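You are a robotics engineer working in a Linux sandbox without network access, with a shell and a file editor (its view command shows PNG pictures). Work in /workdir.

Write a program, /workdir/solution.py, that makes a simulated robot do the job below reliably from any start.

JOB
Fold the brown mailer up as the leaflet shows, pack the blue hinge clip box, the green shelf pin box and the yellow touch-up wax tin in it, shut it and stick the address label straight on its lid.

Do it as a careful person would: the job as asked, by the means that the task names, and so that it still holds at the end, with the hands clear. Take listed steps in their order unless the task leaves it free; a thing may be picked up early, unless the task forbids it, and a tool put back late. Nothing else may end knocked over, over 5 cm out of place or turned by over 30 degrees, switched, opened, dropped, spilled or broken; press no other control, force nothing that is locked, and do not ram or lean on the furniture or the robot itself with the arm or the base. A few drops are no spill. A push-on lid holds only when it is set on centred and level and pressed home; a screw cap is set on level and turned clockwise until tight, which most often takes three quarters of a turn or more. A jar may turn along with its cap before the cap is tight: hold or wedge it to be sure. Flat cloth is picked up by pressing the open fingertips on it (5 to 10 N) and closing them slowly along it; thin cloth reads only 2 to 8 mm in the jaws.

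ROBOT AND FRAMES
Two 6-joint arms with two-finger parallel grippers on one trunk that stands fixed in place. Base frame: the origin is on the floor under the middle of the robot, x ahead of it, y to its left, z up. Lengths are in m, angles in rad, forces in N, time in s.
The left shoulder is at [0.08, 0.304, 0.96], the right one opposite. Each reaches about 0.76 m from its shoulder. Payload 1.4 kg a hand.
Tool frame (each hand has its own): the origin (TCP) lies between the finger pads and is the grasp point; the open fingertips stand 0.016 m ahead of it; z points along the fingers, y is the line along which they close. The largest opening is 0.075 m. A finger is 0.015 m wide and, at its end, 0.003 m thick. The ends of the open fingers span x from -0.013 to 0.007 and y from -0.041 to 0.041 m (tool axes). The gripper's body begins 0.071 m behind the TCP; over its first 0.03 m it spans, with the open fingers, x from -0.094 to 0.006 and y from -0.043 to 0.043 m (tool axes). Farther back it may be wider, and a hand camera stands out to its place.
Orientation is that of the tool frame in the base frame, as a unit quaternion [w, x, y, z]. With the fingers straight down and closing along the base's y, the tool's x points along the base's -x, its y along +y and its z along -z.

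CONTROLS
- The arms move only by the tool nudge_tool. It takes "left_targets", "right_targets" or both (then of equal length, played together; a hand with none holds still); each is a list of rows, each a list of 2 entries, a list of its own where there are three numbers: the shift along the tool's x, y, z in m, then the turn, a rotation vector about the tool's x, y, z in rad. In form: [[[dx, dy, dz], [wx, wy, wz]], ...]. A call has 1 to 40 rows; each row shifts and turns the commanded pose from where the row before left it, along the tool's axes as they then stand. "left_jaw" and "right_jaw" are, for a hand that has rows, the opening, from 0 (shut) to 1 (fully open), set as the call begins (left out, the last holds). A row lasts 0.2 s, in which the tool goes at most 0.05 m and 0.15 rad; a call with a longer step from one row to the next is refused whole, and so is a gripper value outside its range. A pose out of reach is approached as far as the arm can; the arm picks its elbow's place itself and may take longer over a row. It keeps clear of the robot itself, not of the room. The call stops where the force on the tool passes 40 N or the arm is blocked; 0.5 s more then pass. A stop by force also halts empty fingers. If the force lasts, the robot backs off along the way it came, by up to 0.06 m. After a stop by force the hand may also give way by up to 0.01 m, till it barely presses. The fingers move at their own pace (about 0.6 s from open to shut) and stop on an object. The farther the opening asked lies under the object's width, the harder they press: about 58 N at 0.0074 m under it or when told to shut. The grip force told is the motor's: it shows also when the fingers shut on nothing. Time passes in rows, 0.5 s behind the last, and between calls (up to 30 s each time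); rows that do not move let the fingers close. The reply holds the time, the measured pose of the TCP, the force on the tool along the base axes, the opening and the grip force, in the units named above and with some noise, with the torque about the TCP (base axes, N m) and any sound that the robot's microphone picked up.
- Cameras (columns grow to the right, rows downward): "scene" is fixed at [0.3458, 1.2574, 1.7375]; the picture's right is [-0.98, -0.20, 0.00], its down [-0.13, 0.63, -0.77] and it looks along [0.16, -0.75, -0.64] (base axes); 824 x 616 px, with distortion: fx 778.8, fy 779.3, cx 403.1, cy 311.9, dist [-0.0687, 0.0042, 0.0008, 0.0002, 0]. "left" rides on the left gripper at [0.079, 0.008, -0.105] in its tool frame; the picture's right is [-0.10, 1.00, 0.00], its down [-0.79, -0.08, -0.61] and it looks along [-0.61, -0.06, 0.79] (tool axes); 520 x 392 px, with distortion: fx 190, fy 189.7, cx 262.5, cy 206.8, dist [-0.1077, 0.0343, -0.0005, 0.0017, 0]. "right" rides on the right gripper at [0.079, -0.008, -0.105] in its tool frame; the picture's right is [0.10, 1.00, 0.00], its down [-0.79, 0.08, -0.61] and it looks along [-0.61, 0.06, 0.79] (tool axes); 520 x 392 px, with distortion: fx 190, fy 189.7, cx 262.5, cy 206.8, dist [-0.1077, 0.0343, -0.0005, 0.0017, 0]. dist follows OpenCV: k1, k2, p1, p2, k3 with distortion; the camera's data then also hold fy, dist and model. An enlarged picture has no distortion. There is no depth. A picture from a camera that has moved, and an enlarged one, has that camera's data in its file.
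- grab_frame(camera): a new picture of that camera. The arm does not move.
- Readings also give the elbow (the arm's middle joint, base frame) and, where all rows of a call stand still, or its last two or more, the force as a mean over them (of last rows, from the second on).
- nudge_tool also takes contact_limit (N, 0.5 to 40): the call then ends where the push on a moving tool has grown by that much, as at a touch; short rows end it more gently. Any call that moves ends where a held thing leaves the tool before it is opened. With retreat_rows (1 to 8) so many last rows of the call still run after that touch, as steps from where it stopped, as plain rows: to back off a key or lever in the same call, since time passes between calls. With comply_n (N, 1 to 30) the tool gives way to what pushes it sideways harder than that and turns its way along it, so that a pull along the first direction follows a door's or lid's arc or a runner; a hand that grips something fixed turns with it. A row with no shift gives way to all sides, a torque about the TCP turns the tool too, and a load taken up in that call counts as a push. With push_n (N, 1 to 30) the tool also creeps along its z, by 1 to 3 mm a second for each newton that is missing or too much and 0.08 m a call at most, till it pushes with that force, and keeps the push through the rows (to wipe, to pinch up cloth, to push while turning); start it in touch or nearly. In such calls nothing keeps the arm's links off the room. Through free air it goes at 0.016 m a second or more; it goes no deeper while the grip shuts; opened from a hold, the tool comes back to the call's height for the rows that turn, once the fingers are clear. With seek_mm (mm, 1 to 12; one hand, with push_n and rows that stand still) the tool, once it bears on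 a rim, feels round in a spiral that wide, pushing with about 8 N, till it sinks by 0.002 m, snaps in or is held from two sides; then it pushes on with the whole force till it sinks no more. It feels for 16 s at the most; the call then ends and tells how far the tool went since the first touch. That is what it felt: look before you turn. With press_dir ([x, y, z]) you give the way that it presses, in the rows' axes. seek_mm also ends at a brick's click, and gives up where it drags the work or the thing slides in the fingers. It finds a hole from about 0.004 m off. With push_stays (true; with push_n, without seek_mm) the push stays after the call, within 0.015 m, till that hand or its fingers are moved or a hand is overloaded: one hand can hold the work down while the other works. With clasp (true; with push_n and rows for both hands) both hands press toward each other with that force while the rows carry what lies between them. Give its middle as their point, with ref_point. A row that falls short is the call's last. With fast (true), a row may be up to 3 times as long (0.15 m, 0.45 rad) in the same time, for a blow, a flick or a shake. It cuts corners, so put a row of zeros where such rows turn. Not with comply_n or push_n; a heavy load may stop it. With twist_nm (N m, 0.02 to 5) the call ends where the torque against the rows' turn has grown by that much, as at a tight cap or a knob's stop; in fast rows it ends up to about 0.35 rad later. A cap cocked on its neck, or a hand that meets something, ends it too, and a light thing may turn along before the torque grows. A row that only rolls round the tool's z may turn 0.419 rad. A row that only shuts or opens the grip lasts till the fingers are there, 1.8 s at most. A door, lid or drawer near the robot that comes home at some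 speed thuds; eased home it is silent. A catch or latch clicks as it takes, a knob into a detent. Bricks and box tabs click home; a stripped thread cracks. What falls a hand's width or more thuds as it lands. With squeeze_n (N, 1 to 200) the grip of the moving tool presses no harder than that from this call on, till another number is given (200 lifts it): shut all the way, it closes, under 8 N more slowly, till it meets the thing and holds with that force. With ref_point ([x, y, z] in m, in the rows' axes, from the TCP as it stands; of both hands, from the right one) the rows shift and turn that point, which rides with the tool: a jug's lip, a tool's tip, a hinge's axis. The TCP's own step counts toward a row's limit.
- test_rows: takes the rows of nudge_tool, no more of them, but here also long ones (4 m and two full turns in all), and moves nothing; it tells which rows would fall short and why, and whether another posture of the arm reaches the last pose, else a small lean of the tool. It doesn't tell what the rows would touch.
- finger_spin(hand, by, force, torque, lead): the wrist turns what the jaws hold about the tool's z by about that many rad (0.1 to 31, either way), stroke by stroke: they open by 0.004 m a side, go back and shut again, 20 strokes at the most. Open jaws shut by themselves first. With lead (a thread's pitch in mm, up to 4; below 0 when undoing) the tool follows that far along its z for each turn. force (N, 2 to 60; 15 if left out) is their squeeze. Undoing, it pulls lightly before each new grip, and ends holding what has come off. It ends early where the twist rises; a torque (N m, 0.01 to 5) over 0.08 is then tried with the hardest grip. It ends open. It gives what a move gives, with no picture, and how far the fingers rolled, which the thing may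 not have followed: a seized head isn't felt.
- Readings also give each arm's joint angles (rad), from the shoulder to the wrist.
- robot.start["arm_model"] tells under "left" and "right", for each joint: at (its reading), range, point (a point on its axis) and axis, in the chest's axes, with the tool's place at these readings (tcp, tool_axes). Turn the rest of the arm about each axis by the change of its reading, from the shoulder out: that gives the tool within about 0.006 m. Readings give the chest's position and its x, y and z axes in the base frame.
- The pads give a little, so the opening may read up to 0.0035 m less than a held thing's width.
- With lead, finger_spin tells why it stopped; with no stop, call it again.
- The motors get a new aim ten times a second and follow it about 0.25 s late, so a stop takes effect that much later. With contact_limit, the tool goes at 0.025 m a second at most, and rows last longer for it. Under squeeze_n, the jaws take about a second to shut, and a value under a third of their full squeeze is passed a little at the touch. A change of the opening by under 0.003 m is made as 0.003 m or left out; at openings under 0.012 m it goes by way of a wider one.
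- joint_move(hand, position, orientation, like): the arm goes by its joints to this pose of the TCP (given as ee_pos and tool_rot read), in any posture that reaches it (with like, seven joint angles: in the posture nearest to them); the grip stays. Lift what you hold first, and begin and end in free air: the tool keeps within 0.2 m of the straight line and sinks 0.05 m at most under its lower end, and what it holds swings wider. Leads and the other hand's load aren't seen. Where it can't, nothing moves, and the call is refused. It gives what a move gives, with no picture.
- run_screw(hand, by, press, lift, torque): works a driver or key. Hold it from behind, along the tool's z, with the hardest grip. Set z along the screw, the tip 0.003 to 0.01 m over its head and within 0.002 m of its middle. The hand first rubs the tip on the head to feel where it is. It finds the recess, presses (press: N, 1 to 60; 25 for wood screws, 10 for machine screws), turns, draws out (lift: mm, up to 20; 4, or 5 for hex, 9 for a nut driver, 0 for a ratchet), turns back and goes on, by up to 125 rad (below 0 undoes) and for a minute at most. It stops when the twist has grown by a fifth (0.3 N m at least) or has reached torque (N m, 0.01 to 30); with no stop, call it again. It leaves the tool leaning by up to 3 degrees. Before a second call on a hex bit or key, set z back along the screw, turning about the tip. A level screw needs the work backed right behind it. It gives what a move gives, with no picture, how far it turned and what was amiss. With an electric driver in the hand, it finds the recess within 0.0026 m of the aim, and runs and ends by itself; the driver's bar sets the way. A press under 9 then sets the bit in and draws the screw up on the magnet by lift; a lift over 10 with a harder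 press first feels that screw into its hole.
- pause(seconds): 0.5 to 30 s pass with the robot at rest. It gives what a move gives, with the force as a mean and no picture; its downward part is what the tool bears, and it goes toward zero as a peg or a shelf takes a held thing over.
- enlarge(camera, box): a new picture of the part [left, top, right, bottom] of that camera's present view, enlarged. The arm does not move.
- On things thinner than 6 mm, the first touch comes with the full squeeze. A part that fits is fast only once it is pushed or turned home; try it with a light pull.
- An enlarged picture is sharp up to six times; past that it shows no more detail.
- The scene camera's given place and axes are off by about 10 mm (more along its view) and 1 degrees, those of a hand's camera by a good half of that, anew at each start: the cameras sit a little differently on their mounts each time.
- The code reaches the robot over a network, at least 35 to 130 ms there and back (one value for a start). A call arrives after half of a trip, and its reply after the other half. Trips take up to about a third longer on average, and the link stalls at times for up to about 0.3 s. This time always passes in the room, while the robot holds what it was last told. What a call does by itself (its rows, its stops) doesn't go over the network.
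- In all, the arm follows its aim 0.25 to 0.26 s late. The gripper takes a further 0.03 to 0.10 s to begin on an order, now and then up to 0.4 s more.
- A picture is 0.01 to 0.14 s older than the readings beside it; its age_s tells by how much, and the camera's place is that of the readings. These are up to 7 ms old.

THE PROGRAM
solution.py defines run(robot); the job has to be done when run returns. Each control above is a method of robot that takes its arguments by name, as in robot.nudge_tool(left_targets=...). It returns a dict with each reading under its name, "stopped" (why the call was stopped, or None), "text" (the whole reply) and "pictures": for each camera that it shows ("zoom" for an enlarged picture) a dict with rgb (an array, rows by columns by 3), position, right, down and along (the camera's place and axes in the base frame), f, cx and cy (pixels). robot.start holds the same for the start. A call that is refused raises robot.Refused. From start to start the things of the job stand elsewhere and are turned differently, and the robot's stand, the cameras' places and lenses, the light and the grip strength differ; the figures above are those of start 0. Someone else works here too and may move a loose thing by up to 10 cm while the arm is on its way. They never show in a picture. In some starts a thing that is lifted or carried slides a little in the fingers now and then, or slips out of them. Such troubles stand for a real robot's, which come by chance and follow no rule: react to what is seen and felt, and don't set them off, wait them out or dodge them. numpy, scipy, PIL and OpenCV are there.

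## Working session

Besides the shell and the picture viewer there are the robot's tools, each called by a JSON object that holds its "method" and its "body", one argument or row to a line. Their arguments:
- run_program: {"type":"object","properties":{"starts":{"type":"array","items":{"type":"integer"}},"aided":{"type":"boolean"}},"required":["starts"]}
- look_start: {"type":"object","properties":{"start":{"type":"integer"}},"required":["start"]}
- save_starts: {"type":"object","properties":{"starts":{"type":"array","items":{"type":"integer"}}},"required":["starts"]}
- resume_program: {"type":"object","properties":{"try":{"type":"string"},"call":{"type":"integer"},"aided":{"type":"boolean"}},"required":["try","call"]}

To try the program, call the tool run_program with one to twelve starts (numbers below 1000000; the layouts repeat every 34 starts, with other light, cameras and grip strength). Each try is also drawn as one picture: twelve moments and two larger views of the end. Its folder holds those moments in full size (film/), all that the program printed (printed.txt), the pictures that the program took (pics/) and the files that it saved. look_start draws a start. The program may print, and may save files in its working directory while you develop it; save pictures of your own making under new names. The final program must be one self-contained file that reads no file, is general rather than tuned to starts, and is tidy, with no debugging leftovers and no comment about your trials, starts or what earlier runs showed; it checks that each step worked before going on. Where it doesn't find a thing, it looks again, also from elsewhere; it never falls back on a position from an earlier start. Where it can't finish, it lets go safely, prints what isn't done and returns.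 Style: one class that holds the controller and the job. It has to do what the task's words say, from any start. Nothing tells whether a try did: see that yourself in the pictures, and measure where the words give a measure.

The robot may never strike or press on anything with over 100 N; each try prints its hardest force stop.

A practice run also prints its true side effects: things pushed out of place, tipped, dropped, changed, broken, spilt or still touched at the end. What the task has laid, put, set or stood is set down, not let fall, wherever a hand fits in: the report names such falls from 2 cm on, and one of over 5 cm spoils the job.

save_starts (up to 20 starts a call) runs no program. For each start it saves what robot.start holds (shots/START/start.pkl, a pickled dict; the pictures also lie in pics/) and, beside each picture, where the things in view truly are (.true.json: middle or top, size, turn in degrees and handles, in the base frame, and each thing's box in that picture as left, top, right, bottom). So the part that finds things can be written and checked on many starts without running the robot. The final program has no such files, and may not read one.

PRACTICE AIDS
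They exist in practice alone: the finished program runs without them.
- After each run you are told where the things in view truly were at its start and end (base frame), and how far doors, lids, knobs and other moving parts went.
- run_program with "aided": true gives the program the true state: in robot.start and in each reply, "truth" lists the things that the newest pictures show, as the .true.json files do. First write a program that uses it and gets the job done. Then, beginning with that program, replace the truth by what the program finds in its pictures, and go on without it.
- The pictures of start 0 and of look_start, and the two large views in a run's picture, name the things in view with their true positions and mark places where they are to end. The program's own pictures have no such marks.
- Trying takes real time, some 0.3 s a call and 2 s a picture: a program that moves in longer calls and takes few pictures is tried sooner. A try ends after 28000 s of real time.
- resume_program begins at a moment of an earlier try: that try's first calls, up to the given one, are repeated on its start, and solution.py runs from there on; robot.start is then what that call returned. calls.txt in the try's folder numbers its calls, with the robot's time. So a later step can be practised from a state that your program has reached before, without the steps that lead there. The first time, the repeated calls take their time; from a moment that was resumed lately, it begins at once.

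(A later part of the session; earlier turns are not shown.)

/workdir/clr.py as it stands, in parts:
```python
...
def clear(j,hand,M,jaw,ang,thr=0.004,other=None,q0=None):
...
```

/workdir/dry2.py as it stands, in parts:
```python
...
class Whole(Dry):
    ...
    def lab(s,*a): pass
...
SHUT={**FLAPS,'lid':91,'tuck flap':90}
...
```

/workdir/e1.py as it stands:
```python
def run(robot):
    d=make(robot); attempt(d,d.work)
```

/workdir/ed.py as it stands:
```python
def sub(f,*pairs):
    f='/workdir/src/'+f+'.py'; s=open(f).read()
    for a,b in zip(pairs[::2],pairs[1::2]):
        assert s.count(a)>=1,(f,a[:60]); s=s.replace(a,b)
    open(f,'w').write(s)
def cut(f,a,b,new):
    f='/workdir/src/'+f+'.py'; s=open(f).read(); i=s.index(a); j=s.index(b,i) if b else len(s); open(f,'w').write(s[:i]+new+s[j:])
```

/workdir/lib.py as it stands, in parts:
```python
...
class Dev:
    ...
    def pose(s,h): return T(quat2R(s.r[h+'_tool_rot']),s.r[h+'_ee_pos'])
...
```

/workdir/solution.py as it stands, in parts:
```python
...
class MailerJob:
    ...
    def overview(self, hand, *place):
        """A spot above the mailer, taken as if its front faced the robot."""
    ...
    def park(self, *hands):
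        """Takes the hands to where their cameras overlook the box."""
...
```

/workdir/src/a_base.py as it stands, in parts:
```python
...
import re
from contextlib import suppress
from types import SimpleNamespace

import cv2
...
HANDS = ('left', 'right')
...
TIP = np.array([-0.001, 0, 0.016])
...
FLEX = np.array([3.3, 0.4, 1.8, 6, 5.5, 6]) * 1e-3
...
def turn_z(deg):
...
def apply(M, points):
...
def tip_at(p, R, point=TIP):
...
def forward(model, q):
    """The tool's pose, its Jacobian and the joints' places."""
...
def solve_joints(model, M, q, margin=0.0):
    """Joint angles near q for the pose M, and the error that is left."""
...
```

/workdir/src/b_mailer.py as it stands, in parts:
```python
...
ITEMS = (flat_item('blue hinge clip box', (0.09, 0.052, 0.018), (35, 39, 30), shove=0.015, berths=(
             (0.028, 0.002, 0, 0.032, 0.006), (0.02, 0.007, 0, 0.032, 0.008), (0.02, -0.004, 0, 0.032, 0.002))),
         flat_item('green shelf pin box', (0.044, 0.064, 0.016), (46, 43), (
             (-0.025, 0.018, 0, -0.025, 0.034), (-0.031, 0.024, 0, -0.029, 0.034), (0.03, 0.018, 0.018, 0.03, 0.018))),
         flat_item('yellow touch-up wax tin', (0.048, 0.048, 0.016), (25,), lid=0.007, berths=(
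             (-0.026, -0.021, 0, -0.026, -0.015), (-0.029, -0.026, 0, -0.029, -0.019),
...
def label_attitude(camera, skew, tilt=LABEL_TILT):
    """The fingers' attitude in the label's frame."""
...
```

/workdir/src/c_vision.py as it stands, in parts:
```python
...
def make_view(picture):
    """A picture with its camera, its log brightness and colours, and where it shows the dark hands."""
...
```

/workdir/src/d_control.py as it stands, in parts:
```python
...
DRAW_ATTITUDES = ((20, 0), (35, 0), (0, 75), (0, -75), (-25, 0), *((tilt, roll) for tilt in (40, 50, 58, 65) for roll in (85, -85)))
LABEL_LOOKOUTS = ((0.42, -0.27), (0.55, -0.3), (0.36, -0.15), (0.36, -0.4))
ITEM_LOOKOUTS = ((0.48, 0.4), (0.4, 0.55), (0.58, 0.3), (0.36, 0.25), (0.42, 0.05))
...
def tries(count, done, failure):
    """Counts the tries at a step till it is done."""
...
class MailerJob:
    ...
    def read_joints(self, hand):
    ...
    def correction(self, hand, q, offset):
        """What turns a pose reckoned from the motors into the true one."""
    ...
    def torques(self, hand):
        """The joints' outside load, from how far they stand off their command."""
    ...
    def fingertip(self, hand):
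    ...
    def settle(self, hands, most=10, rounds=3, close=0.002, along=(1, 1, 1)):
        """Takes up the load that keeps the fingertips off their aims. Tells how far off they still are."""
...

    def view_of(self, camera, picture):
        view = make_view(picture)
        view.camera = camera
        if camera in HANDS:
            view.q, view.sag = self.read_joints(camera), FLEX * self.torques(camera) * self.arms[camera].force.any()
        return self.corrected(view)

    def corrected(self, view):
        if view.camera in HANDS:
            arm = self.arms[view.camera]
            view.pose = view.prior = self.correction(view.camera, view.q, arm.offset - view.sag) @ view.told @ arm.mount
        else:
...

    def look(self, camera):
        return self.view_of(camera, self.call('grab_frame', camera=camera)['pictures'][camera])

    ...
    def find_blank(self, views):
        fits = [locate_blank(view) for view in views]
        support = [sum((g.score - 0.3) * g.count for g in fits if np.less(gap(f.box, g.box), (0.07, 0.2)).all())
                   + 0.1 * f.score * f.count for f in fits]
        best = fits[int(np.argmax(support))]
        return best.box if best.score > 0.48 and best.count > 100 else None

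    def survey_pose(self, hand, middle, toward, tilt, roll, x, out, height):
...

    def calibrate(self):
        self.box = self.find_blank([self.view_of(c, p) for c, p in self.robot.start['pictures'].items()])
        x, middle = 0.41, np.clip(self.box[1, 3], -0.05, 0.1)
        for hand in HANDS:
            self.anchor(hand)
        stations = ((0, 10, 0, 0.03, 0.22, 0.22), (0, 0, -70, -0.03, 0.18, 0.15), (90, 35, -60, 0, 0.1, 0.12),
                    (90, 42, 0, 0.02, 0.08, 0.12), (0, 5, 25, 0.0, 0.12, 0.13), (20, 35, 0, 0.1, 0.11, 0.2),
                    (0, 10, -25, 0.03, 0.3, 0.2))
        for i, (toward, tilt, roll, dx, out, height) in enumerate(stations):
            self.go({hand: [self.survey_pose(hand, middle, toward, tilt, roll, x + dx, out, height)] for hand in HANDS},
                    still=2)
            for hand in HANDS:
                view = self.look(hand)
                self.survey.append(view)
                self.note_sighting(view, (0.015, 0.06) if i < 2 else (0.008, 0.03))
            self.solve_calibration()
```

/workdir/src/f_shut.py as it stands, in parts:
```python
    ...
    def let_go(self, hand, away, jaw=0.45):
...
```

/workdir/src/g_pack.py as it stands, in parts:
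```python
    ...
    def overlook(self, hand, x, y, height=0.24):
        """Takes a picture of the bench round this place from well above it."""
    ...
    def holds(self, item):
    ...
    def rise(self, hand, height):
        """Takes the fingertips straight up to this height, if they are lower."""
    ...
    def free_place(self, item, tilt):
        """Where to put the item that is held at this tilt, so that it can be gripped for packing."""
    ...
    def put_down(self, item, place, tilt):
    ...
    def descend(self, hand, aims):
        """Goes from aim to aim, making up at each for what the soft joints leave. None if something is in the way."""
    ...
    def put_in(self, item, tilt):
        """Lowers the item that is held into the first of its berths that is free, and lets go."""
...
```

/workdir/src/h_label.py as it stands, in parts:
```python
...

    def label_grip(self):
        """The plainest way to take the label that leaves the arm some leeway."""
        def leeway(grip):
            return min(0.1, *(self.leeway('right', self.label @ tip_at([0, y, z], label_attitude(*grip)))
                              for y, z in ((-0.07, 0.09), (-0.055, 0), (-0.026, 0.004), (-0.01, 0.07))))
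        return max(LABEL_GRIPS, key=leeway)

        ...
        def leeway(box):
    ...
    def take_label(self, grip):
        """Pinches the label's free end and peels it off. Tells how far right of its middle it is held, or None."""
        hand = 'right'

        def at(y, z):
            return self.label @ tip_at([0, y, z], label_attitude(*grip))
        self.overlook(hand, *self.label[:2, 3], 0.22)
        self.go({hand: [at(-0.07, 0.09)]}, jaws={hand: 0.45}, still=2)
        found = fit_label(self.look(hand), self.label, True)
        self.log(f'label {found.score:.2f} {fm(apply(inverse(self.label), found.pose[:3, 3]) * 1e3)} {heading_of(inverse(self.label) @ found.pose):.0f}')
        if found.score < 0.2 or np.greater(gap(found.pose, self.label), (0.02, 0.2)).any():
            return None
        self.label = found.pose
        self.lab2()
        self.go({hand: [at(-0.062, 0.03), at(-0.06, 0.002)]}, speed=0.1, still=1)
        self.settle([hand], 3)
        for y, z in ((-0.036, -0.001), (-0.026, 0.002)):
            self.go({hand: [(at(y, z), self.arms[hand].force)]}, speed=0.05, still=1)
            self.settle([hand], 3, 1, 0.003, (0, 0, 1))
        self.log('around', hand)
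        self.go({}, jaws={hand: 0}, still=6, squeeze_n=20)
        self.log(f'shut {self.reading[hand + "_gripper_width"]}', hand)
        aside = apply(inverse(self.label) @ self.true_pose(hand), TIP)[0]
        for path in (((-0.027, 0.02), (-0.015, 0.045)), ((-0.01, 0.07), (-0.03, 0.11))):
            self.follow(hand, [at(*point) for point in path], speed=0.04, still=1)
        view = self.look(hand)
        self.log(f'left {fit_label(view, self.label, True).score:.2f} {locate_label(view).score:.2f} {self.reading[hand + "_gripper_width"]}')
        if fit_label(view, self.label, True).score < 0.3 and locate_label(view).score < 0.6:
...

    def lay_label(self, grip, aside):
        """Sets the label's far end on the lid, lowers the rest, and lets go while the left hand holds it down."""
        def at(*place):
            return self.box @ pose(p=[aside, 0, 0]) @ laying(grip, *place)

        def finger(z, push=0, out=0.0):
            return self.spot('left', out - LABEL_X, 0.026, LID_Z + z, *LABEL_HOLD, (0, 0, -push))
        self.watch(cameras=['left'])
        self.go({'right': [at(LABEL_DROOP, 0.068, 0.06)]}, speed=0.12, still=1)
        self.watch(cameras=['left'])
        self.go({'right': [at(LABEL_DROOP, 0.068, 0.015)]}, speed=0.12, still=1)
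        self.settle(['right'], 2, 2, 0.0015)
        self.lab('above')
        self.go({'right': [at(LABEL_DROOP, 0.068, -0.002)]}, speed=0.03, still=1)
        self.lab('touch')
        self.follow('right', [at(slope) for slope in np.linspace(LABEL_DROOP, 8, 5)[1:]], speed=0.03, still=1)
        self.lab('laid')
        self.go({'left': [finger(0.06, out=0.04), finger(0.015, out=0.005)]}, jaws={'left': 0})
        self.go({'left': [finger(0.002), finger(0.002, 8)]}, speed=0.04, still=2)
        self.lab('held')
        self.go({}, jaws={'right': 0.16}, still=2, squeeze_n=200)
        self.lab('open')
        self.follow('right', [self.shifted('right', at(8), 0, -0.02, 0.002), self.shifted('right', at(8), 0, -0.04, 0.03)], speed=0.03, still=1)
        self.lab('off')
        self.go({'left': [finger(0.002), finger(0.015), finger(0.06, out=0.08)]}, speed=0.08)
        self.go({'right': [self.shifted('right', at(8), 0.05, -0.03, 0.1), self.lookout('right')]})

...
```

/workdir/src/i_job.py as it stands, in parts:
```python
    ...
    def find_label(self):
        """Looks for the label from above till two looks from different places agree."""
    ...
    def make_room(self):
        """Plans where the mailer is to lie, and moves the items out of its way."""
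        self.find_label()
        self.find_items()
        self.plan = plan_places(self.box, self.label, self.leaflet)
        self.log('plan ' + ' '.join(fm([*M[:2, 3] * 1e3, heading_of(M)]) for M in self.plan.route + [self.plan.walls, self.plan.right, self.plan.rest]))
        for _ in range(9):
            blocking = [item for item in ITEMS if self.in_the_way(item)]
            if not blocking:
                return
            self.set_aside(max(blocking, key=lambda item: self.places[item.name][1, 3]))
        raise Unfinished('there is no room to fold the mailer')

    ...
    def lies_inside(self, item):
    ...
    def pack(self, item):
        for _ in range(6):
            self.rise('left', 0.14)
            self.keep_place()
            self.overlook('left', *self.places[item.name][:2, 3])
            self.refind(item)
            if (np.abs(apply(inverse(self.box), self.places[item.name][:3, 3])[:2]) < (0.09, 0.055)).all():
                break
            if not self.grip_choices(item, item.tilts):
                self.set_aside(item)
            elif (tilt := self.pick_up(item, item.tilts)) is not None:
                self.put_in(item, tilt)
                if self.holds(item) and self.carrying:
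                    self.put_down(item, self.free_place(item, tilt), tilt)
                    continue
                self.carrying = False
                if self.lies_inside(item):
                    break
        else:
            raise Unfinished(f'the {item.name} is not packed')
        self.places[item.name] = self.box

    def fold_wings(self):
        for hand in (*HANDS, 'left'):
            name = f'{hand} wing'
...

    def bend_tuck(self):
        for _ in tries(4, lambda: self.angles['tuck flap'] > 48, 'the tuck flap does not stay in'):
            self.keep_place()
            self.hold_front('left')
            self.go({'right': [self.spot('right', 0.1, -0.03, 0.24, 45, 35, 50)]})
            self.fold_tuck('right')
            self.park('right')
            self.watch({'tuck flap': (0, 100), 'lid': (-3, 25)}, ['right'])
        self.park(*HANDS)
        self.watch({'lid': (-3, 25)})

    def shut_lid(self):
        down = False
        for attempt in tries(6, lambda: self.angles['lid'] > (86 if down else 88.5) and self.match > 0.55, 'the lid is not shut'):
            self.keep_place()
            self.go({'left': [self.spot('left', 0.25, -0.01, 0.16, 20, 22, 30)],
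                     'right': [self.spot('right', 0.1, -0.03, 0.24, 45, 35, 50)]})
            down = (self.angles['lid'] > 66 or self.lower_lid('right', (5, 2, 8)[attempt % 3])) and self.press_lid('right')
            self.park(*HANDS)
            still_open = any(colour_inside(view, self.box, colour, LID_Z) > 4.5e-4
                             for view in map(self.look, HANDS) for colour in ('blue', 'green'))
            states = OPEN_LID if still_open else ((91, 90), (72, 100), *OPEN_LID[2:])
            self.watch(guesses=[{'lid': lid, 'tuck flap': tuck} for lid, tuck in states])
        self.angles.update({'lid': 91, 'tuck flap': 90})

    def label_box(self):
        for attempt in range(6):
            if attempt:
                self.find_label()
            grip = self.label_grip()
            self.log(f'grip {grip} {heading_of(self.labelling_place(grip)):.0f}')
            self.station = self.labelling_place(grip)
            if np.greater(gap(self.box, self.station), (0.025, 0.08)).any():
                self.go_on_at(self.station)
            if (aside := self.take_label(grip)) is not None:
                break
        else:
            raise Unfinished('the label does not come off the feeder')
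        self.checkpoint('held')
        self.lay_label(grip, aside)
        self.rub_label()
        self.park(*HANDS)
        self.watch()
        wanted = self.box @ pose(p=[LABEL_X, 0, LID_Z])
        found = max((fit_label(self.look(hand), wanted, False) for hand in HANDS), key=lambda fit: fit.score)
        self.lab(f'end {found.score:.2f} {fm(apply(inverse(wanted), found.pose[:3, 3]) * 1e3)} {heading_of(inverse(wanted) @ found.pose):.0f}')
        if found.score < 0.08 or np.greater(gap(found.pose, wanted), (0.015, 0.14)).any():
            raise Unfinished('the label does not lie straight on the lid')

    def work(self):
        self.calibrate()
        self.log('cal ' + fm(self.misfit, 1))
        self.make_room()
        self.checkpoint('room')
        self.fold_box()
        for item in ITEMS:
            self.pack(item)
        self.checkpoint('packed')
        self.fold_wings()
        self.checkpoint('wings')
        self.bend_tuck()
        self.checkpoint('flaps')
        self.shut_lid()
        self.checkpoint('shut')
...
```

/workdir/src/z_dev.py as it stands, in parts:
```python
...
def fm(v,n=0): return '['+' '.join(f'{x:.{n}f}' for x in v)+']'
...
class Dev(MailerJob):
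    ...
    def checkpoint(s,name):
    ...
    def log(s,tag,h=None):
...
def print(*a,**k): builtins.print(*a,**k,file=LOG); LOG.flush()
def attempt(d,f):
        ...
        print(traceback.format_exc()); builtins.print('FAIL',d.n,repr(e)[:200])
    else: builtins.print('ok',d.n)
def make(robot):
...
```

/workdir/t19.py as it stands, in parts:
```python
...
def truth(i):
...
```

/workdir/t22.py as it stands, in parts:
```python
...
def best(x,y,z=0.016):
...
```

```bash
cd /workdir && cat > t32.py <<'E'
exec(open('dry2.py').read().split("if __name__=='__main__' and")[0])
import t19,sys
for s in range(34):
    T=t19.truth(s); l=T['address label']; lab=pose(turn_z(l['yaw']),l['centre'])
    D=Whole(0.44,0,-88,SHUT); D.label=lab; m=D.arms['right'].model
    if s==0: print(m.limits.T, m.axes, m.at)
    g=D.label_grip(); o=''
    for y,z in ((-0.07,0.09),(-0.06,0),(-0.026,0.002),(-0.01,0.07)):
        q,e=solve_joints(m,lab@tip_at([0,y,z],label_attitude(*g)),m.at); J=forward(m,q)[1]; J[3:]*=0.2
        o+=f' {np.linalg.svd(J)[1][-1]:.3f}'
        if z==0.002: qq=q
    print(s,g,o,qq.round(2))
E
python3 t32.py
```

```text
[[-2.583 -1.536  0.35  -1.536  0.035 -2.059]
 [ 3.019  2.059  3.054  1.536  3.107  2.059]] [[ 0.     0.     1.   ]
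 [ 0.414  0.91   0.   ]
 [ 0.414  0.91   0.   ]
 [ 0.414  0.91   0.   ]
 [-0.91   0.414 -0.004]
 [-0.001 -0.012 -1.   ]] [-0.427  0.105  1.821  1.211  1.582 -0.424]
0 (-1, 0, 50)  0.078 0.058 0.064 0.077 [-0.09  0.23  2.74 -0.61  1.14  1.17]
1 (1, 20, 42)  0.071 0.066 0.066 0.072 [ 0.72  0.18  2.64  0.09  2.34 -0.68]
2 (-1, 0, 50)  0.075 0.069 0.071 0.076 [-0.18  0.38  2.45 -0.43  1.04  1.06]
3 (-1, -20, 50)  0.066 0.060 0.059 0.063 [-0.67  0.34  2.52  0.14  0.66  0.46]
4 (1, 0, 50)  0.080 0.060 0.068 0.079 [ 0.07  0.29  2.67 -0.67  1.81 -1.36]
5 (1, 0, 50)  0.081 0.083 0.082 0.078 [ 0.08  0.7   1.9  -0.34  1.59 -1.55]
6 (1, 0, 50)  0.069 0.064 0.064 0.068 [ 0.75  0.29  2.49  0.08  2.41 -0.38]
7 (-1, 0, 50)  0.072 0.062 0.065 0.074 [-0.29  0.22  2.69 -0.41  0.94  0.9 ]
8 (-1, 0, 50)  0.067 0.065 0.067 0.068 [-0.45  0.52  2.15 -0.04  0.83  0.7 ]
9 (1, 0, 50)  0.057 0.058 0.058 0.057 [ 0.72  0.77  1.66  0.36  2.39 -0.47]
10 (1, 20, 50)  0.064 0.058 0.060 0.065 [ 0.72  0.34  2.58 -0.26  2.39 -0.9 ]
11 (1, 0, 50)  0.079 0.067 0.072 0.078 [ 0.47  0.35  2.55 -0.56  1.95 -1.23]
12 (-1, 0, 50)  0.066 0.058 0.059 0.073 [-0.68  0.09  2.84 -0.36  0.87  0.79]
13 (-1, 0, 50)  0.076 0.064 0.068 0.076 [-0.4   0.29  2.62 -0.51  1.06  1.08]
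14 (1, 0, 50)  0.072 0.064 0.066 0.073 [ 0.63  0.25  2.63 -0.37  2.22 -0.88]
15 (1, 20, 50)  0.064 0.059 0.059 0.063 [ 0.72  0.36  2.5   0.    2.46 -0.63]
16 (-1, -20, 50)  0.062 0.056 0.057 0.063 [-0.6   0.27  2.65 -0.09  0.69  0.67]
17 (1, 20, 42)  0.071 0.066 0.066 0.072 [ 0.82  0.17  2.65  0.12  2.35 -0.64]
18 (-1, 0, 50)  0.073 0.070 0.072 0.073 [-0.18  0.5   2.24 -0.29  1.    1.  ]
19 (1, 20, 35)  0.088 0.083 0.080 0.082 [0.82 0.66 1.81 1.04 2.18 0.13]
20 (1, 0, 50)  0.077 0.058 0.067 0.078 [ 0.11  0.28  2.68 -0.69  1.4  -1.71]
21 (-1, 0, 50)  0.069 0.059 0.061 0.073 [-0.68  0.14  2.79 -0.38  0.89  0.83]
22 (1, 0, 50)  0.068 0.064 0.065 0.069 [ 0.85  0.31  2.46  0.03  2.39 -0.45]
23 (1, 0, 50)  0.073 0.067 0.069 0.074 [ 0.56  0.36  2.47 -0.36  2.18 -0.95]
24 (1, 0, 50)  0.078 0.064 0.071 0.079 [-0.13  0.34  2.58 -0.63  1.36 -1.75]
25 (1, 0, 50)  0.079 0.073 0.076 0.079 [ 0.31  0.45  2.36 -0.49  1.92 -1.26]
26 (1, 0, 50)  0.077 0.079 0.078 0.074 [ 0.31  0.72  1.85 -0.27  1.86 -1.32]
27 (-1, 0, 50)  0.067 0.064 0.064 0.066 [-0.75  0.48  2.17  0.24  0.73  0.33]
28 (-1, 0, 50)  0.068 0.064 0.065 0.068 [-0.79  0.39  2.33  0.04  0.76  0.49]
29 (-1, 0, 50)  0.068 0.067 0.068 0.068 [-0.46  0.56  2.08 -0.09  0.88  0.8 ]
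30 (1, 20, 50)  0.062 0.056 0.058 0.064 [ 0.53  0.28  2.65 -0.19  2.43 -0.79]
31 (-1, 0, 50)  0.072 0.068 0.070 0.073 [-0.28  0.44  2.32 -0.28  0.95  0.92]
32 (1, 0, 50)  0.076 0.072 0.075 0.077 [ 0.24  0.47  2.31 -0.41  2.02 -1.15]
33 (1, 0, 50)  0.079 0.061 0.069 0.079 [ 0.35  0.31  2.64 -0.68  1.48 -1.65]
```

```bash
cd /workdir && cat > e5.py <<'E'
def run(robot):
    d=make(robot)
    def f():
        d.calibrate(); d.go({'left':[d.overview('left',0.3,-0.03,0.2,20,22,30)]})
        old=d.go
        def go(*a,**k):
            r=old(*a,**k); arm=d.arms['right']; q=d.read_joints('right'); qs=solve_joints(arm.model,arm.sent,q)[0]
            print(d.n,'t',d.reading['t'],'off',fm(d.label[:3,:3].T@(d.fingertip('right')-apply(arm.aim,TIP))*1e3) if d.label is not None else '','force',fm(arm.force[:3],1),'q',fm(q,2),'sent-q',fm((qs-q)*1e3),'lag',fm(arm.lag*1e3),'f',d.reading['right_force'],d.reading['right_moment'],arm.adrift); return r
        d.go=go
        d.find_label(); g=d.label_grip(); print('grip',g)
        a=d.take_label(g)
    attempt(d,f)
E
./mk e5.py
```

```text
(no output)
```

{"method": "run_program", "body": {
  "starts": [24],
  "aided": true
}}

```text
start 24: the program ran to its end; ended at 62 s after 43 calls; force stops 0; side effects: none; picture: runs/095_start24/film.png
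truly, at the start (base frame, m): brown mailer middle [0.443, 0.005, 0.741], turned -82.0 degrees; blue hinge clip box middle [0.383, 0.284, 0.749], turned -169.0 degrees; brown mailer inside top [0.447, 0.006, 0.743], turned -82.0 degrees; green shelf pin box middle [0.466, 0.402, 0.748], turned -51.0 degrees; yellow touch-up wax tin middle [0.595, 0.241, 0.748], turned -149.0 degrees; address label middle [0.505, -0.356, 0.815], turned -82.0 degrees; brown mailer right front ear middle [0.377, -0.125, 0.741], turned to -0.0 degrees (shut 90.0, open 0.0); brown mailer front wall middle [0.359, -0.007, 0.741], turned to 0.0 degrees (shut 90.0, open 0.0); brown mailer right outer wall middle [0.461, -0.122, 0.741], turned to -0.0 degrees (shut 90.0, open 0.0); brown mailer right wall top middle [0.465, -0.154, 0.741], turned to 0.0 degrees (shut 90.0, open 0.0); brown mailer left inner wall middle [0.416, 0.196, 0.741], turned to 0.0 degrees (shut 90.0, open 0.0); brown mailer right inner wall middle [0.47, -0.186, 0.741], turned to 0.0 degrees (shut 90.0, open 0.0); brown mailer left wall top middle [0.42, 0.164, 0.741], turned to 0.0 degrees (shut 90.0, open 0.0); brown mailer left front ear middle [0.343, 0.111, 0.741], turned to -0.0 degrees (shut 90.0, open 0.0); brown mailer left outer wall middle [0.425, 0.132, 0.741], turned to -0.0 degrees (shut 90.0, open 0.0); brown mailer right back ear middle [0.542, -0.101, 0.741], turned to 0.0 degrees (shut 90.0, open 0.0)
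truly, at the end (base frame, m): brown mailer middle [0.443, 0.005, 0.741], turned -82.0 degrees; blue hinge clip box middle [0.383, 0.284, 0.749], turned -169.0 degrees; brown mailer inside top [0.447, 0.006, 0.743], turned -82.0 degrees; green shelf pin box middle [0.466, 0.402, 0.748], turned -51.0 degrees; yellow touch-up wax tin middle [0.595, 0.241, 0.748], turned -149.0 degrees; address label middle [0.505, -0.356, 0.815], turned -82.0 degrees; label feeder middle [0.547, -0.35, 0.777], turned -82.0 degrees; brown mailer left inner wall middle [0.416, 0.196, 0.741], turned to 0.0 degrees (shut 90.0, open 0.0); brown mailer left wall top middle [0.42, 0.164, 0.741], turned to 0.0 degrees (shut 90.0, open 0.0); brown mailer right inner wall middle [0.47, -0.186, 0.741], turned to 0.0 degrees (shut 90.0, open 0.0); brown mailer left outer wall middle [0.425, 0.132, 0.741], turned to -0.0 degrees (shut 90.0, open 0.0); brown mailer right wall top middle [0.465, -0.154, 0.741], turned to 0.0 degrees (shut 90.0, open 0.0); brown mailer left front ear middle [0.343, 0.111, 0.741], turned to -0.0 degrees (shut 90.0, open 0.0); brown mailer left back ear middle [0.509, 0.135, 0.741], turned to 0.0 degrees (shut 90.0, open 0.0); brown mailer right outer wall middle [0.461, -0.122, 0.741], turned to -0.0 degrees (shut 90.0, open 0.0); brown mailer right front ear middle [0.377, -0.125, 0.741], turned to -0.0 degrees (shut 90.0, open 0.0)
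truly, parts that move: brown mailer right front ear turns from 90 (shut) to 0 (open) degrees: -0 at the start, -0 to -0 on the way, -0 at the end; brown mailer front wall turns from 90 (shut) to 0 (open) degrees: 0 at the start, 0 to 0 on the way, 0 at the end; brown mailer right outer wall turns from 90 (shut) to 0 (open) degrees: -0 at the start, -0 to -0 on the way, -0 at the end; brown mailer right wall top turns from 90 (shut) to 0 (open) degrees: 0 at the start, 0 to 0 on the way, 0 at the end; brown mailer left inner wall turns from 90 (shut) to 0 (open) degrees: 0 at the start, 0 to 0 on the way, 0 at the end; brown mailer right inner wall turns from 90 (shut) to 0 (open) degrees: 0 at the start, 0 to 0 on the way, 0 at the end; brown mailer left wall top turns from 90 (shut) to 0 (open) degrees: 0 at the start, 0 to 0 on the way, 0 at the end; brown mailer left front ear turns from 90 (shut) to 0 (open) degrees: -0 at the start, -0 to -0 on the way, -0 at the end
ok 43
```

```bash
cd /workdir && cat runs/095_start24/log.txt | cut -c1-230
```

```text
25 t 34.1 off  force [0.0 0.0 0.0] q [0.08 0.42 1.10 1.44 1.58 0.03] sent-q [-6 -0 15 -8 -2 3] lag [-4 12 -7 6 -7 7] f [-5.2, 0.1, -3.5] [-0.02, -0.03, -0.01] False
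 26 label 0.94 [495 -354 815] -82   dbox[4 14 -0]
grip (1, 0, 50)
27 t 36.0 off [-5 -3 -2] force [0.0 0.0 0.0] q [-0.12 0.73 0.82 1.40 1.59 0.04] sent-q [-10 35 -49 24 -1 -3] lag [-4 13 -7 6 -2 7] f [-9.9, 1.2, -4.3] [-0.01, -0.03, 0.03] False
29 t 40.4 off [-1 1 1] force [0.0 0.0 0.0] q [-0.18 -0.21 2.62 -0.16 1.34 -1.76] sent-q [-8 -10 7 -9 -9 -7] lag [-4 -13 7 -6 -7 -7] f [2.9, 0.9, 0.3] [0.01, 0.1, -0.06] False
 30 label 0.50 [-1 -8 0] -0   dbox[4 14 -0]
30 label err [4 18 0] 0
31 t 42.7 off [-1 -2 -2] force [0.0 0.0 0.0] q [-0.17 0.23 2.75 -0.73 1.35 -1.75] sent-q [1 13 7 -13 4 2] lag [4 13 7 -6 7 7] f [0.5, -0.9, 2.3] [0.0, 0.04, 0.05] False
32 t 43.7 off [-1 -1 -3] force [0.5 -0.2 -0.1] q [-0.17 0.24 2.75 -0.74 1.35 -1.75] sent-q [0 5 5 -8 5 -0] lag [4 13 7 -6 7 7] f [-0.2, -0.1, 0.6] [0.0, 0.02, 0.04] False
33 t 45.0 off [1 -1 -2] force [-1.4 0.1 1.9] q [-0.18 0.24 2.75 -0.74 1.35 -1.75] sent-q [5 -1 7 -17 8 -0] lag [4 13 7 -6 7 7] f [1.6, -0.1, 1.9] [-0.03, 0.08, -0.01] False
34 t 46.0 off [-0 -0 -1] force [-2.9 0.5 3.0] q [-0.17 0.24 2.76 -0.75 1.35 -1.75] sent-q [1 -3 7 -6 1 0] lag [4 13 7 -6 7 7] f [1.1, 0.2, -0.4] [0.03, 0.04, 0.0] False
35 t 47.5 off [-2 1 4] force [-2.9 0.5 3.0] q [-0.14 0.29 2.67 -0.73 1.38 -1.73] sent-q [-2 16 -8 1 -0 1] lag [4 13 -7 6 7 7] f [-2.4, -0.3, 1.0] [-0.01, -0.08, 0.05] False
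36 t 48.7 off [-7 -19 -22] force [-2.9 0.5 -1.8] q [-0.14 0.31 2.67 -0.63 1.38 -1.71] sent-q [-3 21 7 9 -3 2] lag [4 13 -7 6 7 7] f [-0.1, 0.2, 2.2] [-0.02, -0.08, 0.03] False
37 t 49.9 off [-9 -30 -33] force [-2.9 0.5 -1.8] q [-0.13 0.33 2.65 -0.60 1.38 -1.71] sent-q [2 9 -9 7 1 3] lag [4 13 -7 6 7 7] f [-2.0, -1.6, 1.1] [-0.02, -0.06, 0.05] False
38 t 51.2 off [-1 -4 -9] force [-2.9 0.5 3.0] q [-0.14 0.33 2.62 -0.68 1.38 -1.72] sent-q [4 -14 -4 -15 2 -3] lag [4 13 -7 6 7 7] f [0.7, -0.3, -2.7] [0.03, 0.11, -0.01] False
 38 around r tip[365 -24 68] err[-1 -4 -9] F[-2 -5 6] f3  dbox[4 14 -0]
39 t 54.9 off [1 -0 -4] force [-2.9 0.5 3.0] q [-0.14 0.33 2.62 -0.69 1.38 -1.72] sent-q [6 -13 1 -5 4 2] lag [4 13 -7 6 7 7] f [0.8, 0.2, -1.1] [0.0, 0.07, 0.02] False
 39 shut 0.0 r tip[366 -20 73] err[1 -0 -4] F[-2 -7 6] f3  dbox[4 14 -0]
40 t 57.1 off [1 -1 -1] force [0.0 0.0 0.0] q [-0.13 0.14 2.54 -0.45 1.39 -1.71] sent-q [5 -15 -10 14 6 5] lag [4 -13 -7 6 7 7] f [-0.2, -0.7, -2.4] [-0.06, -0.04, 0.02] False
41 t 60.0 off [-1 1 -1] force [0.0 0.0 0.0] q [-0.14 -0.12 2.46 -0.10 1.37 -1.72] sent-q [-5 -20 -8 17 -5 -10] lag [-4 -13 -7 6 -7 -7] f [0.7, 1.9, -2.2] [-0.01, -0.06, -0.05] False
 42 left 0.52 0.90 0.0   dbox[4 14 -0]
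43 t 61.7 off [-1 1 -1] force [0.0 0.0 0.0] q [-0.14 -0.12 2.46 -0.10 1.37 -1.73] sent-q [-5 -18 -8 12 -3 -3] lag [-4 -13 -7 6 -7 -7] f [0.3, -0.2, -3.5] [0.04, -0.03, 0.01] False
```

```bash
cd /workdir && python3 - <<'E'
from ed import *
sub('h_label',
"""        self.go({hand: [at(-0.062, 0.03), at(-0.06, 0.002)]}, speed=0.1, still=1)
        self.settle([hand], 3)
        for y, z in ((-0.036, -0.001), (-0.026, 0.002)):
            self.go({hand: [(at(y, z), self.arms[hand].force)]}, speed=0.05, still=1)
            self.settle([hand], 3, 1, 0.003, (0, 0, 1))
""","""        self.go({hand: [at(-0.062, 0.025)]}, speed=0.1)
        self.descend(hand, [at(-0.06, 0.002), at(-0.036, -0.001), at(-0.026, 0.002)])
""")
E
grep -n "settle(" src/*.py; sed -n 1,12p src/h_label.py >/dev/null; cat src/h_label.py | sed -n 50,62p
```

```text
src/d_control.py:210:    def settle(self, hands, most=10, rounds=3, close=0.002, along=(1, 1, 1)):
src/e_fold.py:16:            self.settle(HANDS, 7, 2, 0.006, (1, 1, 0))
src/e_fold.py:243:        self.settle([hand], 110 * stiffness)
src/e_fold.py:297:        self.settle([hand], 6, close=0.003)
src/e_fold.py:404:        self.settle([hand], 3, 1)
src/h_label.py:57:        self.settle(['right'], 2, 2, 0.0015)

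        def finger(z, push=0, out=0.0):
            return self.spot('left', out - LABEL_X, 0.026, LID_Z + z, *LABEL_HOLD, (0, 0, -push))
        self.watch(cameras=['left'])
        self.go({'right': [at(LABEL_DROOP, 0.068, 0.06)]}, speed=0.12, still=1)
        self.watch(cameras=['left'])
        self.go({'right': [at(LABEL_DROOP, 0.068, 0.015)]}, speed=0.12, still=1)
        self.settle(['right'], 2, 2, 0.0015)
        self.lab('above')
        self.go({'right': [at(LABEL_DROOP, 0.068, -0.002)]}, speed=0.03, still=1)
        self.lab('touch')
        self.follow('right', [at(slope) for slope in np.linspace(LABEL_DROOP, 8, 5)[1:]], speed=0.03, still=1)
        self.lab('laid')
```

```bash
cd /workdir && python3 - <<'E'
from ed import *
sub('h_label',"""        self.settle(['right'], 2, 2, 0.0015)
""","")
sub('h_label',"""    def lay_label(self, grip, aside):""","""    def return_label(self, grip):
        \"\"\"Puts the label that is held back on the feeder.\"\"\"
        path = [self.at_label(grip, *point) for point in ((-0.03, 0.11), (-0.015, 0.045), (-0.026, 0.004), (-0.07, 0.004))]
        self.go({'right': path[:3]}, speed=0.08)
        self.let_go('right', path[3:])

    def lay_label(self, grip, aside):""",
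"""    def label_grip(self):""","""    def at_label(self, grip, y, z):
        \"\"\"The hand's pose with the fingertip at this place of the label's frame.\"\"\"
        return self.label @ tip_at([0, y, z], label_attitude(*grip))

    def label_grip(self):""",
"self.leeway('right', self.label @ tip_at([0, y, z], label_attitude(*grip)))","self.leeway('right', self.at_label(grip, y, z))",
"""        hand = 'right'

        def at(y, z):
            return self.label @ tip_at([0, y, z], label_attitude(*grip))
""","""        hand, at = 'right', partial(self.at_label, grip)
""")
sub('a_base',"from contextlib import suppress\n","from contextlib import suppress\nfrom functools import partial\n")
sub('i_job',"""                self.put_in(item, tilt)
                if self.holds(item) and self.carrying:
                    self.put_down(item, self.free_place(item, tilt), tilt)
                    continue
                self.carrying = False
                if self.lies_inside(item):
""","""                try:
                    self.put_in(item, tilt)
                finally:
                    kept = self.carrying and self.holds(item)
                    if kept:
                        self.put_down(item, self.free_place(item, tilt), tilt)
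                    self.carrying = False
                if not kept and self.lies_inside(item):
""",
"""        self.lay_label(grip, aside)
""","""        try:
            self.lay_label(grip, aside)
        except Unfinished:
            self.return_label(grip)
            raise
""",
"""            if not blocking:
                return
""","""            if not blocking:
                self.checkpoint('room')
                return
""",
"""        self.places[item.name] = self.box

""","""        self.places[item.name] = self.box
        self.checkpoint(item.colour)

""",
"""    def bend_tuck(self):
""","""    def bend_tuck(self):
        self.checkpoint('wings')
""",
"""    def shut_lid(self):
""","""    def shut_lid(self):
        self.checkpoint('flaps')
""",
"""    def label_box(self):
""","""    def label_box(self):
        self.checkpoint('shut')
""")
cut('i_job',"    def work(self):",None,'''    def stand_back(self):
        """Lets go of the card and takes both hands clear."""
        with suppress(self.robot.Refused):
            for hand in HANDS:
                if not self.arms[hand].holding:
                    self.let_go(hand, [])
                    self.rise(hand, 0.15)
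            self.park(*HANDS)

    def work(self):
        steps = [('find the mailer', self.calibrate), ('make room', self.make_room), ('fold the mailer up', self.fold_box),
                 *((f'pack the {item.name}', partial(self.pack, item)) for item in ITEMS),
                 ("fold the lid's wings", self.fold_wings), ('bend the tuck flap', self.bend_tuck),
                 ('shut the lid', self.shut_lid), ('stick the label on', self.label_box)]
        for done, (_, step) in enumerate(steps):
            try:
                step()
            except (Unfinished, self.robot.Refused) as trouble:
                self.log(traceback.format_exc())
                if self.box is not None:
                    self.stand_back()
                print(f'Stopped: {trouble}. Not done: {", ".join(name for name, _ in steps[done:])}.')
                return
        print('The mailer is folded, packed, shut and labelled.')
''')
sub('d_control',"""    def calibrate(self):
        self.box = self.find_blank([self.view_of(c, p) for c, p in self.robot.start['pictures'].items()])
""","""    def calibrate(self):
        \"\"\"Finds the flat blank, and by it the errors of the joints' readings and of the hands' cameras.\"\"\"
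        self.find_blank([self.view_of(camera, picture) for camera, picture in self.robot.start['pictures'].items()])
        for attempt in tries(len(BLANK_LOOKOUTS), lambda: self.box is not None, 'the mailer is not to be seen'):
            self.find_blank([self.overlook(*BLANK_LOOKOUTS[attempt], 0.3), self.look('scene')])
""",
"""        return best.box if best.score > 0.48 and best.count > 100 else None
""","""        if best.score > 0.48 and best.count > 100:
            self.box = best.box
""",
"""LABEL_LOOKOUTS =""","""BLANK_LOOKOUTS = (('right', 0.42, -0.12), ('left', 0.42, 0.22), ('right', 0.5, -0.03), ('left', 0.34, 0.3))
LABEL_LOOKOUTS =""")
sub('z_dev',"""    else: builtins.print('ok',d.n)""","""    else: builtins.print('ok',d.n,open('log.txt').read().strip().split('\\n')[-1][:150])""")
E
grep -n "scene" src/[a-x]*.py; ./mk e1.py; python3 -m pyflakes --version; python3 -m flake8 --version; python3 -m pycodestyle --version
```

```text
src/d_control.py:55:        self.scene_error = np.eye(4)
src/d_control.py:242:            view.pose = view.prior = self.scene_error @ view.told
src/d_control.py:343:            self.find_blank([self.overlook(*BLANK_LOOKOUTS[attempt], 0.3), self.look('scene')])
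python3.13: No module named pyflakes
python3.13: No module named flake8
python3.13: No module named pycodestyle
```

```bash
cd /workdir && python3 - <<'E'
from ed import *
sub('d_control',"        self.scene_error = np.eye(4)\n","")
cut('d_control',"    def view_of(","    def look(",'''    def view_of(self, camera, picture):
        """The picture, with a hand's camera placed where the calibration and the joints' load put it."""
        view = make_view(picture)
        view.camera = camera
        if camera in HANDS:
            arm, view.q = self.arms[camera], self.read_joints(camera)
            sag = FLEX * self.torques(camera) * arm.force.any()
            view.pose = view.prior = self.correction(camera, view.q, arm.offset - sag) @ view.told @ arm.mount
        return view

''')
E
grep -n "corrected\|\.sag" src/*.py; ./mk e1.py
```

```text
(no output)
```

{"method": "run_program", "body": {
  "starts": [22,23,24,25,26,27,28,29,30,31,32,33],
  "aided": true
}}

```text
start 22: the program ran to its end; ended at 1136 s after 635 calls; force stops 0; side effects: none; picture: runs/096_start22/film.png
truly, at the start (base frame, m): brown mailer middle [0.444, 0.111, 0.741], turned -75.0 degrees; blue hinge clip box middle [0.458, 0.461, 0.749], turned -98.0 degrees; brown mailer inside top [0.448, 0.112, 0.743], turned -75.0 degrees; green shelf pin box middle [0.574, 0.35, 0.748], turned -172.0 degrees; yellow touch-up wax tin middle [0.518, 0.571, 0.748], turned 34.0 degrees; address label middle [0.372, -0.203, 0.815], turned -114.0 degrees; brown mailer right front ear middle [0.393, -0.026, 0.741], turned to -0.0 degrees (shut 90.0, open 0.0); brown mailer front wall middle [0.362, 0.089, 0.741], turned to 0.0 degrees (shut 90.0, open 0.0); brown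 mailer right outer wall middle [0.476, -0.013, 0.741], turned to -0.0 degrees (shut 90.0, open 0.0); brown mailer left front ear middle [0.333, 0.205, 0.741], turned to -0.0 degrees (shut 90.0, open 0.0); brown mailer right wall top middle [0.484, -0.045, 0.741], turned to 0.0 degrees (shut 90.0, open 0.0); brown mailer right inner wall middle [0.493, -0.076, 0.741], turned to 0.0 degrees (shut 90.0, open 0.0); label feeder middle [0.412, -0.221, 0.777], turned -114.0 degrees; brown mailer left outer wall middle [0.411, 0.234, 0.741], turned to -0.0 degrees (shut 90.0, open 0.0); brown mailer right back ear middle [0.555, 0.016, 0.741], turned to 0.0 degrees (shut 90.0, open 0.0); brown mailer back wall middle [0.526, 0.132, 0.741], turned to -0.0 degrees (shut 90.0, open 0.0)
truly, at the end (base frame, m): address label middle [0.433, 0.015, 0.8], turned -90.0 degrees; label feeder middle [0.412, -0.221, 0.777], turned -114.0 degrees; brown mailer left wall top middle [0.435, 0.131, 0.801], turned to 82.3 degrees (shut 90.0, open 0.0); brown mailer right wall top middle [0.439, -0.059, 0.801], turned to 79.3 degrees (shut 90.0, open 0.0); brown mailer left outer wall middle [0.435, 0.134, 0.771], turned to 89.6 degrees (shut 90.0, open 0.0); brown mailer left inner wall middle [0.435, 0.127, 0.772], turned to 97.0 degrees (shut 90.0, open 0.0); brown mailer right outer wall middle [0.439, -0.063, 0.771], turned to 89.6 degrees (shut 90.0, open 0.0); brown mailer left lid wing middle [0.436, 0.12, 0.777], turned to 98.8 degrees (shut 90.0, open 0.0); brown mailer right inner wall middle [0.439, -0.056, 0.773], turned to 99.9 degrees (shut 90.0, open 0.0); brown mailer lid middle [0.437, 0.036, 0.798], turned to 91.3 degrees (shut 90.0, open 0.0); brown mailer front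 wall middle [0.381, 0.035, 0.771], turned to 89.2 degrees (shut 90.0, open 0.0)
truly, parts that move: brown mailer right front ear turns from 90 (shut) to 0 (open) degrees: -0 at the start, -27.8 to 165.7 on the way, 89.5 at the end; brown mailer front wall turns from 90 (shut) to 0 (open) degrees: 0 at the start, 0 to 146.2 on the way, 89.2 at the end; brown mailer right outer wall turns from 90 (shut) to 0 (open) degrees: -0 at the start, -0 to 90.5 on the way, 89.6 at the end; brown mailer left front ear turns from 90 (shut) to 0 (open) degrees: -0 at the start, -27.9 to 168.2 on the way, 89.5 at the end; brown mailer right wall top turns from 90 (shut) to 0 (open) degrees: 0 at the start, -1.8 to 91.3 on the way, 79.3 at the end; brown mailer right inner wall turns from 90 (shut) to 0 (open) degrees: 0 at the start, -1.6 to 111.1 on the way, 99.9 at the end; brown mailer left outer wall turns from 90 (shut) to 0 (open) degrees: -0 at the start, -0 to 90.4 on the way, 89.6 at the end; brown mailer right back ear turns from 90 (shut) to 0 (open) degrees: 0 at the start, -13.3 to 172 on the way, 89.5 at the end
ok 635 The mailer is folded, packed, shut and labelled.

start 23: the program ran to its end; ended at 1065 s after 616 calls; force stops 0; side effects: none; picture: runs/096_start23/film.png
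truly, at the start (base frame, m): brown mailer middle [0.416, 0.094, 0.741], turned -120.0 degrees; blue hinge clip box middle [0.404, 0.356, 0.749], turned -144.0 degrees; brown mailer inside top [0.419, 0.092, 0.743], turned -120.0 degrees; green shelf pin box middle [0.494, 0.487, 0.748], turned 171.0 degrees; yellow touch-up wax tin middle [0.636, 0.317, 0.748], turned 7.0 degrees; address label middle [0.454, -0.233, 0.815], turned -106.0 degrees; brown mailer left front ear middle [0.403, 0.239, 0.741], turned to -0.0 degrees (shut 90.0, open 0.0); brown mailer front wall middle [0.342, 0.136, 0.741], turned to 0.0 degrees (shut 90.0, open 0.0); label feeder middle [0.495, -0.246, 0.777], turned -106.0 degrees; brown mailer left outer wall middle [0.479, 0.205, 0.741], turned to -0.0 degrees (shut 90.0, open 0.0); brown mailer left wall top middle [0.496, 0.233, 0.741], turned to 0.0 degrees (shut 90.0, open 0.0); brown mailer left inner wall middle [0.512, 0.261, 0.741], turned to 0.0 degrees (shut 90.0, open 0.0); brown mailer right front ear middle [0.284, 0.032, 0.741], turned to -0.0 degrees (shut 90.0, open 0.0); brown mailer left back ear middle [0.548, 0.156, 0.741], turned to 0.0 degrees (shut 90.0, open 0.0); brown mailer right outer wall middle [0.352, -0.017, 0.741], turned to -0.0 degrees (shut 90.0, open 0.0); brown mailer back wall middle [0.49, 0.051, 0.741], turned to -0.0 degrees (shut 90.0, open 0.0)
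truly, at the end (base frame, m): address label middle [0.428, -0.011, 0.8], turned -87.0 degrees; label feeder middle [0.495, -0.246, 0.777], turned -106.0 degrees; brown mailer left wall top middle [0.423, 0.106, 0.801], turned to 81.2 degrees (shut 90.0, open 0.0); brown mailer right wall top middle [0.436, -0.084, 0.801], turned to 79.3 degrees (shut 90.0, open 0.0); brown mailer left outer wall middle [0.423, 0.11, 0.771], turned to 89.6 degrees (shut 90.0, open 0.0); brown mailer left inner wall middle [0.424, 0.103, 0.773], turned to 98.0 degrees (shut 90.0, open 0.0); brown mailer right outer wall middle [0.436, -0.087, 0.771], turned to 89.6 degrees (shut 90.0, open 0.0); brown mailer right inner wall middle [0.435, -0.08, 0.773], turned to 99.9 degrees (shut 90.0, open 0.0); brown mailer right lid wing middle [0.436, -0.073, 0.777], turned to 95.0 degrees (shut 90.0, open 0.0); brown mailer lid middle [0.43, 0.011, 0.798], turned to 91.2 degrees (shut 90.0, open 0.0); brown mailer front wall middle [0.374, 0.008, 0.771], turned to 89.1 degrees (shut 90.0, open 0.0); brown mailer tuck flap middle [0.377, 0.008, 0.77], turned to 88.4 degrees (shut 90.0, open 0.0); brown mailer back wall middle [0.484, 0.015, 0.771], turned to 91.3 degrees (shut 90.0, open 0.0); leaflet middle [0.821, 0.363, 0.873], turned -97.0 degrees
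truly, parts that move: brown mailer left front ear turns from 90 (shut) to 0 (open) degrees: -0 at the start, -27.9 to 149.8 on the way, 89.5 at the end; brown mailer front wall turns from 90 (shut) to 0 (open) degrees: 0 at the start, 0 to 146.8 on the way, 89.1 at the end; brown mailer left outer wall turns from 90 (shut) to 0 (open) degrees: -0 at the start, -0 to 90.5 on the way, 89.6 at the end; brown mailer left wall top turns from 90 (shut) to 0 (open) degrees: 0 at the start, 0 to 82.6 on the way, 81.2 at the end; brown mailer left inner wall turns from 90 (shut) to 0 (open) degrees: 0 at the start, -0.1 to 127 on the way, 98 at the end; brown mailer right front ear turns from 90 (shut) to 0 (open) degrees: -0 at the start, -27.9 to 169.5 on the way, 89.5 at the end; brown mailer left back ear turns from 90 (shut) to 0 (open) degrees: 0 at the start, -34.9 to 152.6 on the way, 89.5 at the end; brown mailer right outer wall turns from 90 (shut) to 0 (open) degrees: -0 at the start, -0 to 90.6 on the way, 89.6 at the end
ok 616 The mailer is folded, packed, shut and labelled.

start 24: the program ran to its end; ended at 1123 s after 609 calls; force stops 0; side effects: none; picture: runs/096_start24/film.png
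truly, at the start (base frame, m): brown mailer middle [0.443, 0.005, 0.741], turned -82.0 degrees; blue hinge clip box middle [0.383, 0.284, 0.749], turned -169.0 degrees; brown mailer inside top [0.447, 0.006, 0.743], turned -82.0 degrees; green shelf pin box middle [0.466, 0.402, 0.748], turned -51.0 degrees; yellow touch-up wax tin middle [0.595, 0.241, 0.748], turned -149.0 degrees; address label middle [0.505, -0.356, 0.815], turned -82.0 degrees; brown mailer right front ear middle [0.377, -0.125, 0.741], turned to -0.0 degrees (shut 90.0, open 0.0); brown mailer front wall middle [0.359, -0.007, 0.741], turned to 0.0 degrees (shut 90.0, open 0.0); brown mailer right outer wall middle [0.461, -0.122, 0.741], turned to -0.0 degrees (shut 90.0, open 0.0); brown mailer right wall top middle [0.465, -0.154, 0.741], turned to 0.0 degrees (shut 90.0, open 0.0); brown mailer left inner wall middle [0.416, 0.196, 0.741], turned to 0.0 degrees (shut 90.0, open 0.0); brown mailer right inner wall middle [0.47, -0.186, 0.741], turned to 0.0 degrees (shut 90.0, open 0.0); brown mailer left wall top middle [0.42, 0.164, 0.741], turned to 0.0 degrees (shut 90.0, open 0.0); brown mailer left front ear middle [0.343, 0.111, 0.741], turned to -0.0 degrees (shut 90.0, open 0.0); brown mailer left outer wall middle [0.425, 0.132, 0.741], turned to -0.0 degrees (shut 90.0, open 0.0); brown mailer right back ear middle [0.542, -0.101, 0.741], turned to 0.0 degrees (shut 90.0, open 0.0)
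truly, at the end (base frame, m): brown mailer middle [0.464, -0.019, 0.741], turned -87.0 degrees; address label middle [0.468, -0.034, 0.8], turned -88.0 degrees; brown mailer right wall top middle [0.468, -0.115, 0.801], turned to 81.5 degrees (shut 90.0, open 0.0); brown mailer left wall top middle [0.459, 0.076, 0.801], turned to 79.6 degrees (shut 90.0, open 0.0); brown mailer right outer wall middle [0.468, -0.118, 0.771], turned to 89.6 degrees (shut 90.0, open 0.0); brown mailer right lid wing middle [0.468, -0.107, 0.777], turned to 89.2 degrees (shut 90.0, open 0.0); brown mailer right inner wall middle [0.468, -0.111, 0.773], turned to 97.7 degrees (shut 90.0, open 0.0); brown mailer left outer wall middle [0.459, 0.079, 0.771], turned to 89.6 degrees (shut 90.0, open 0.0); brown mailer left inner wall middle [0.46, 0.072, 0.773], turned to 99.6 degrees (shut 90.0, open 0.0); label feeder middle [0.548, -0.35, 0.777], turned -82.0 degrees; brown mailer lid middle [0.464, -0.019, 0.798], turned to 91.4 degrees (shut 90.0, open 0.0); brown mailer front wall middle [0.408, -0.022, 0.771], turned to 89.3 degrees (shut 90.0, open 0.0); brown mailer tuck flap middle [0.411, -0.022, 0.77], turned to 88.2 degrees (shut 90.0, open 0.0); brown mailer back wall middle [0.518, -0.017, 0.771], turned to 91.1 degrees (shut 90.0, open 0.0); leaflet middle [0.81, 0.316, 0.873], turned -72.0 degrees
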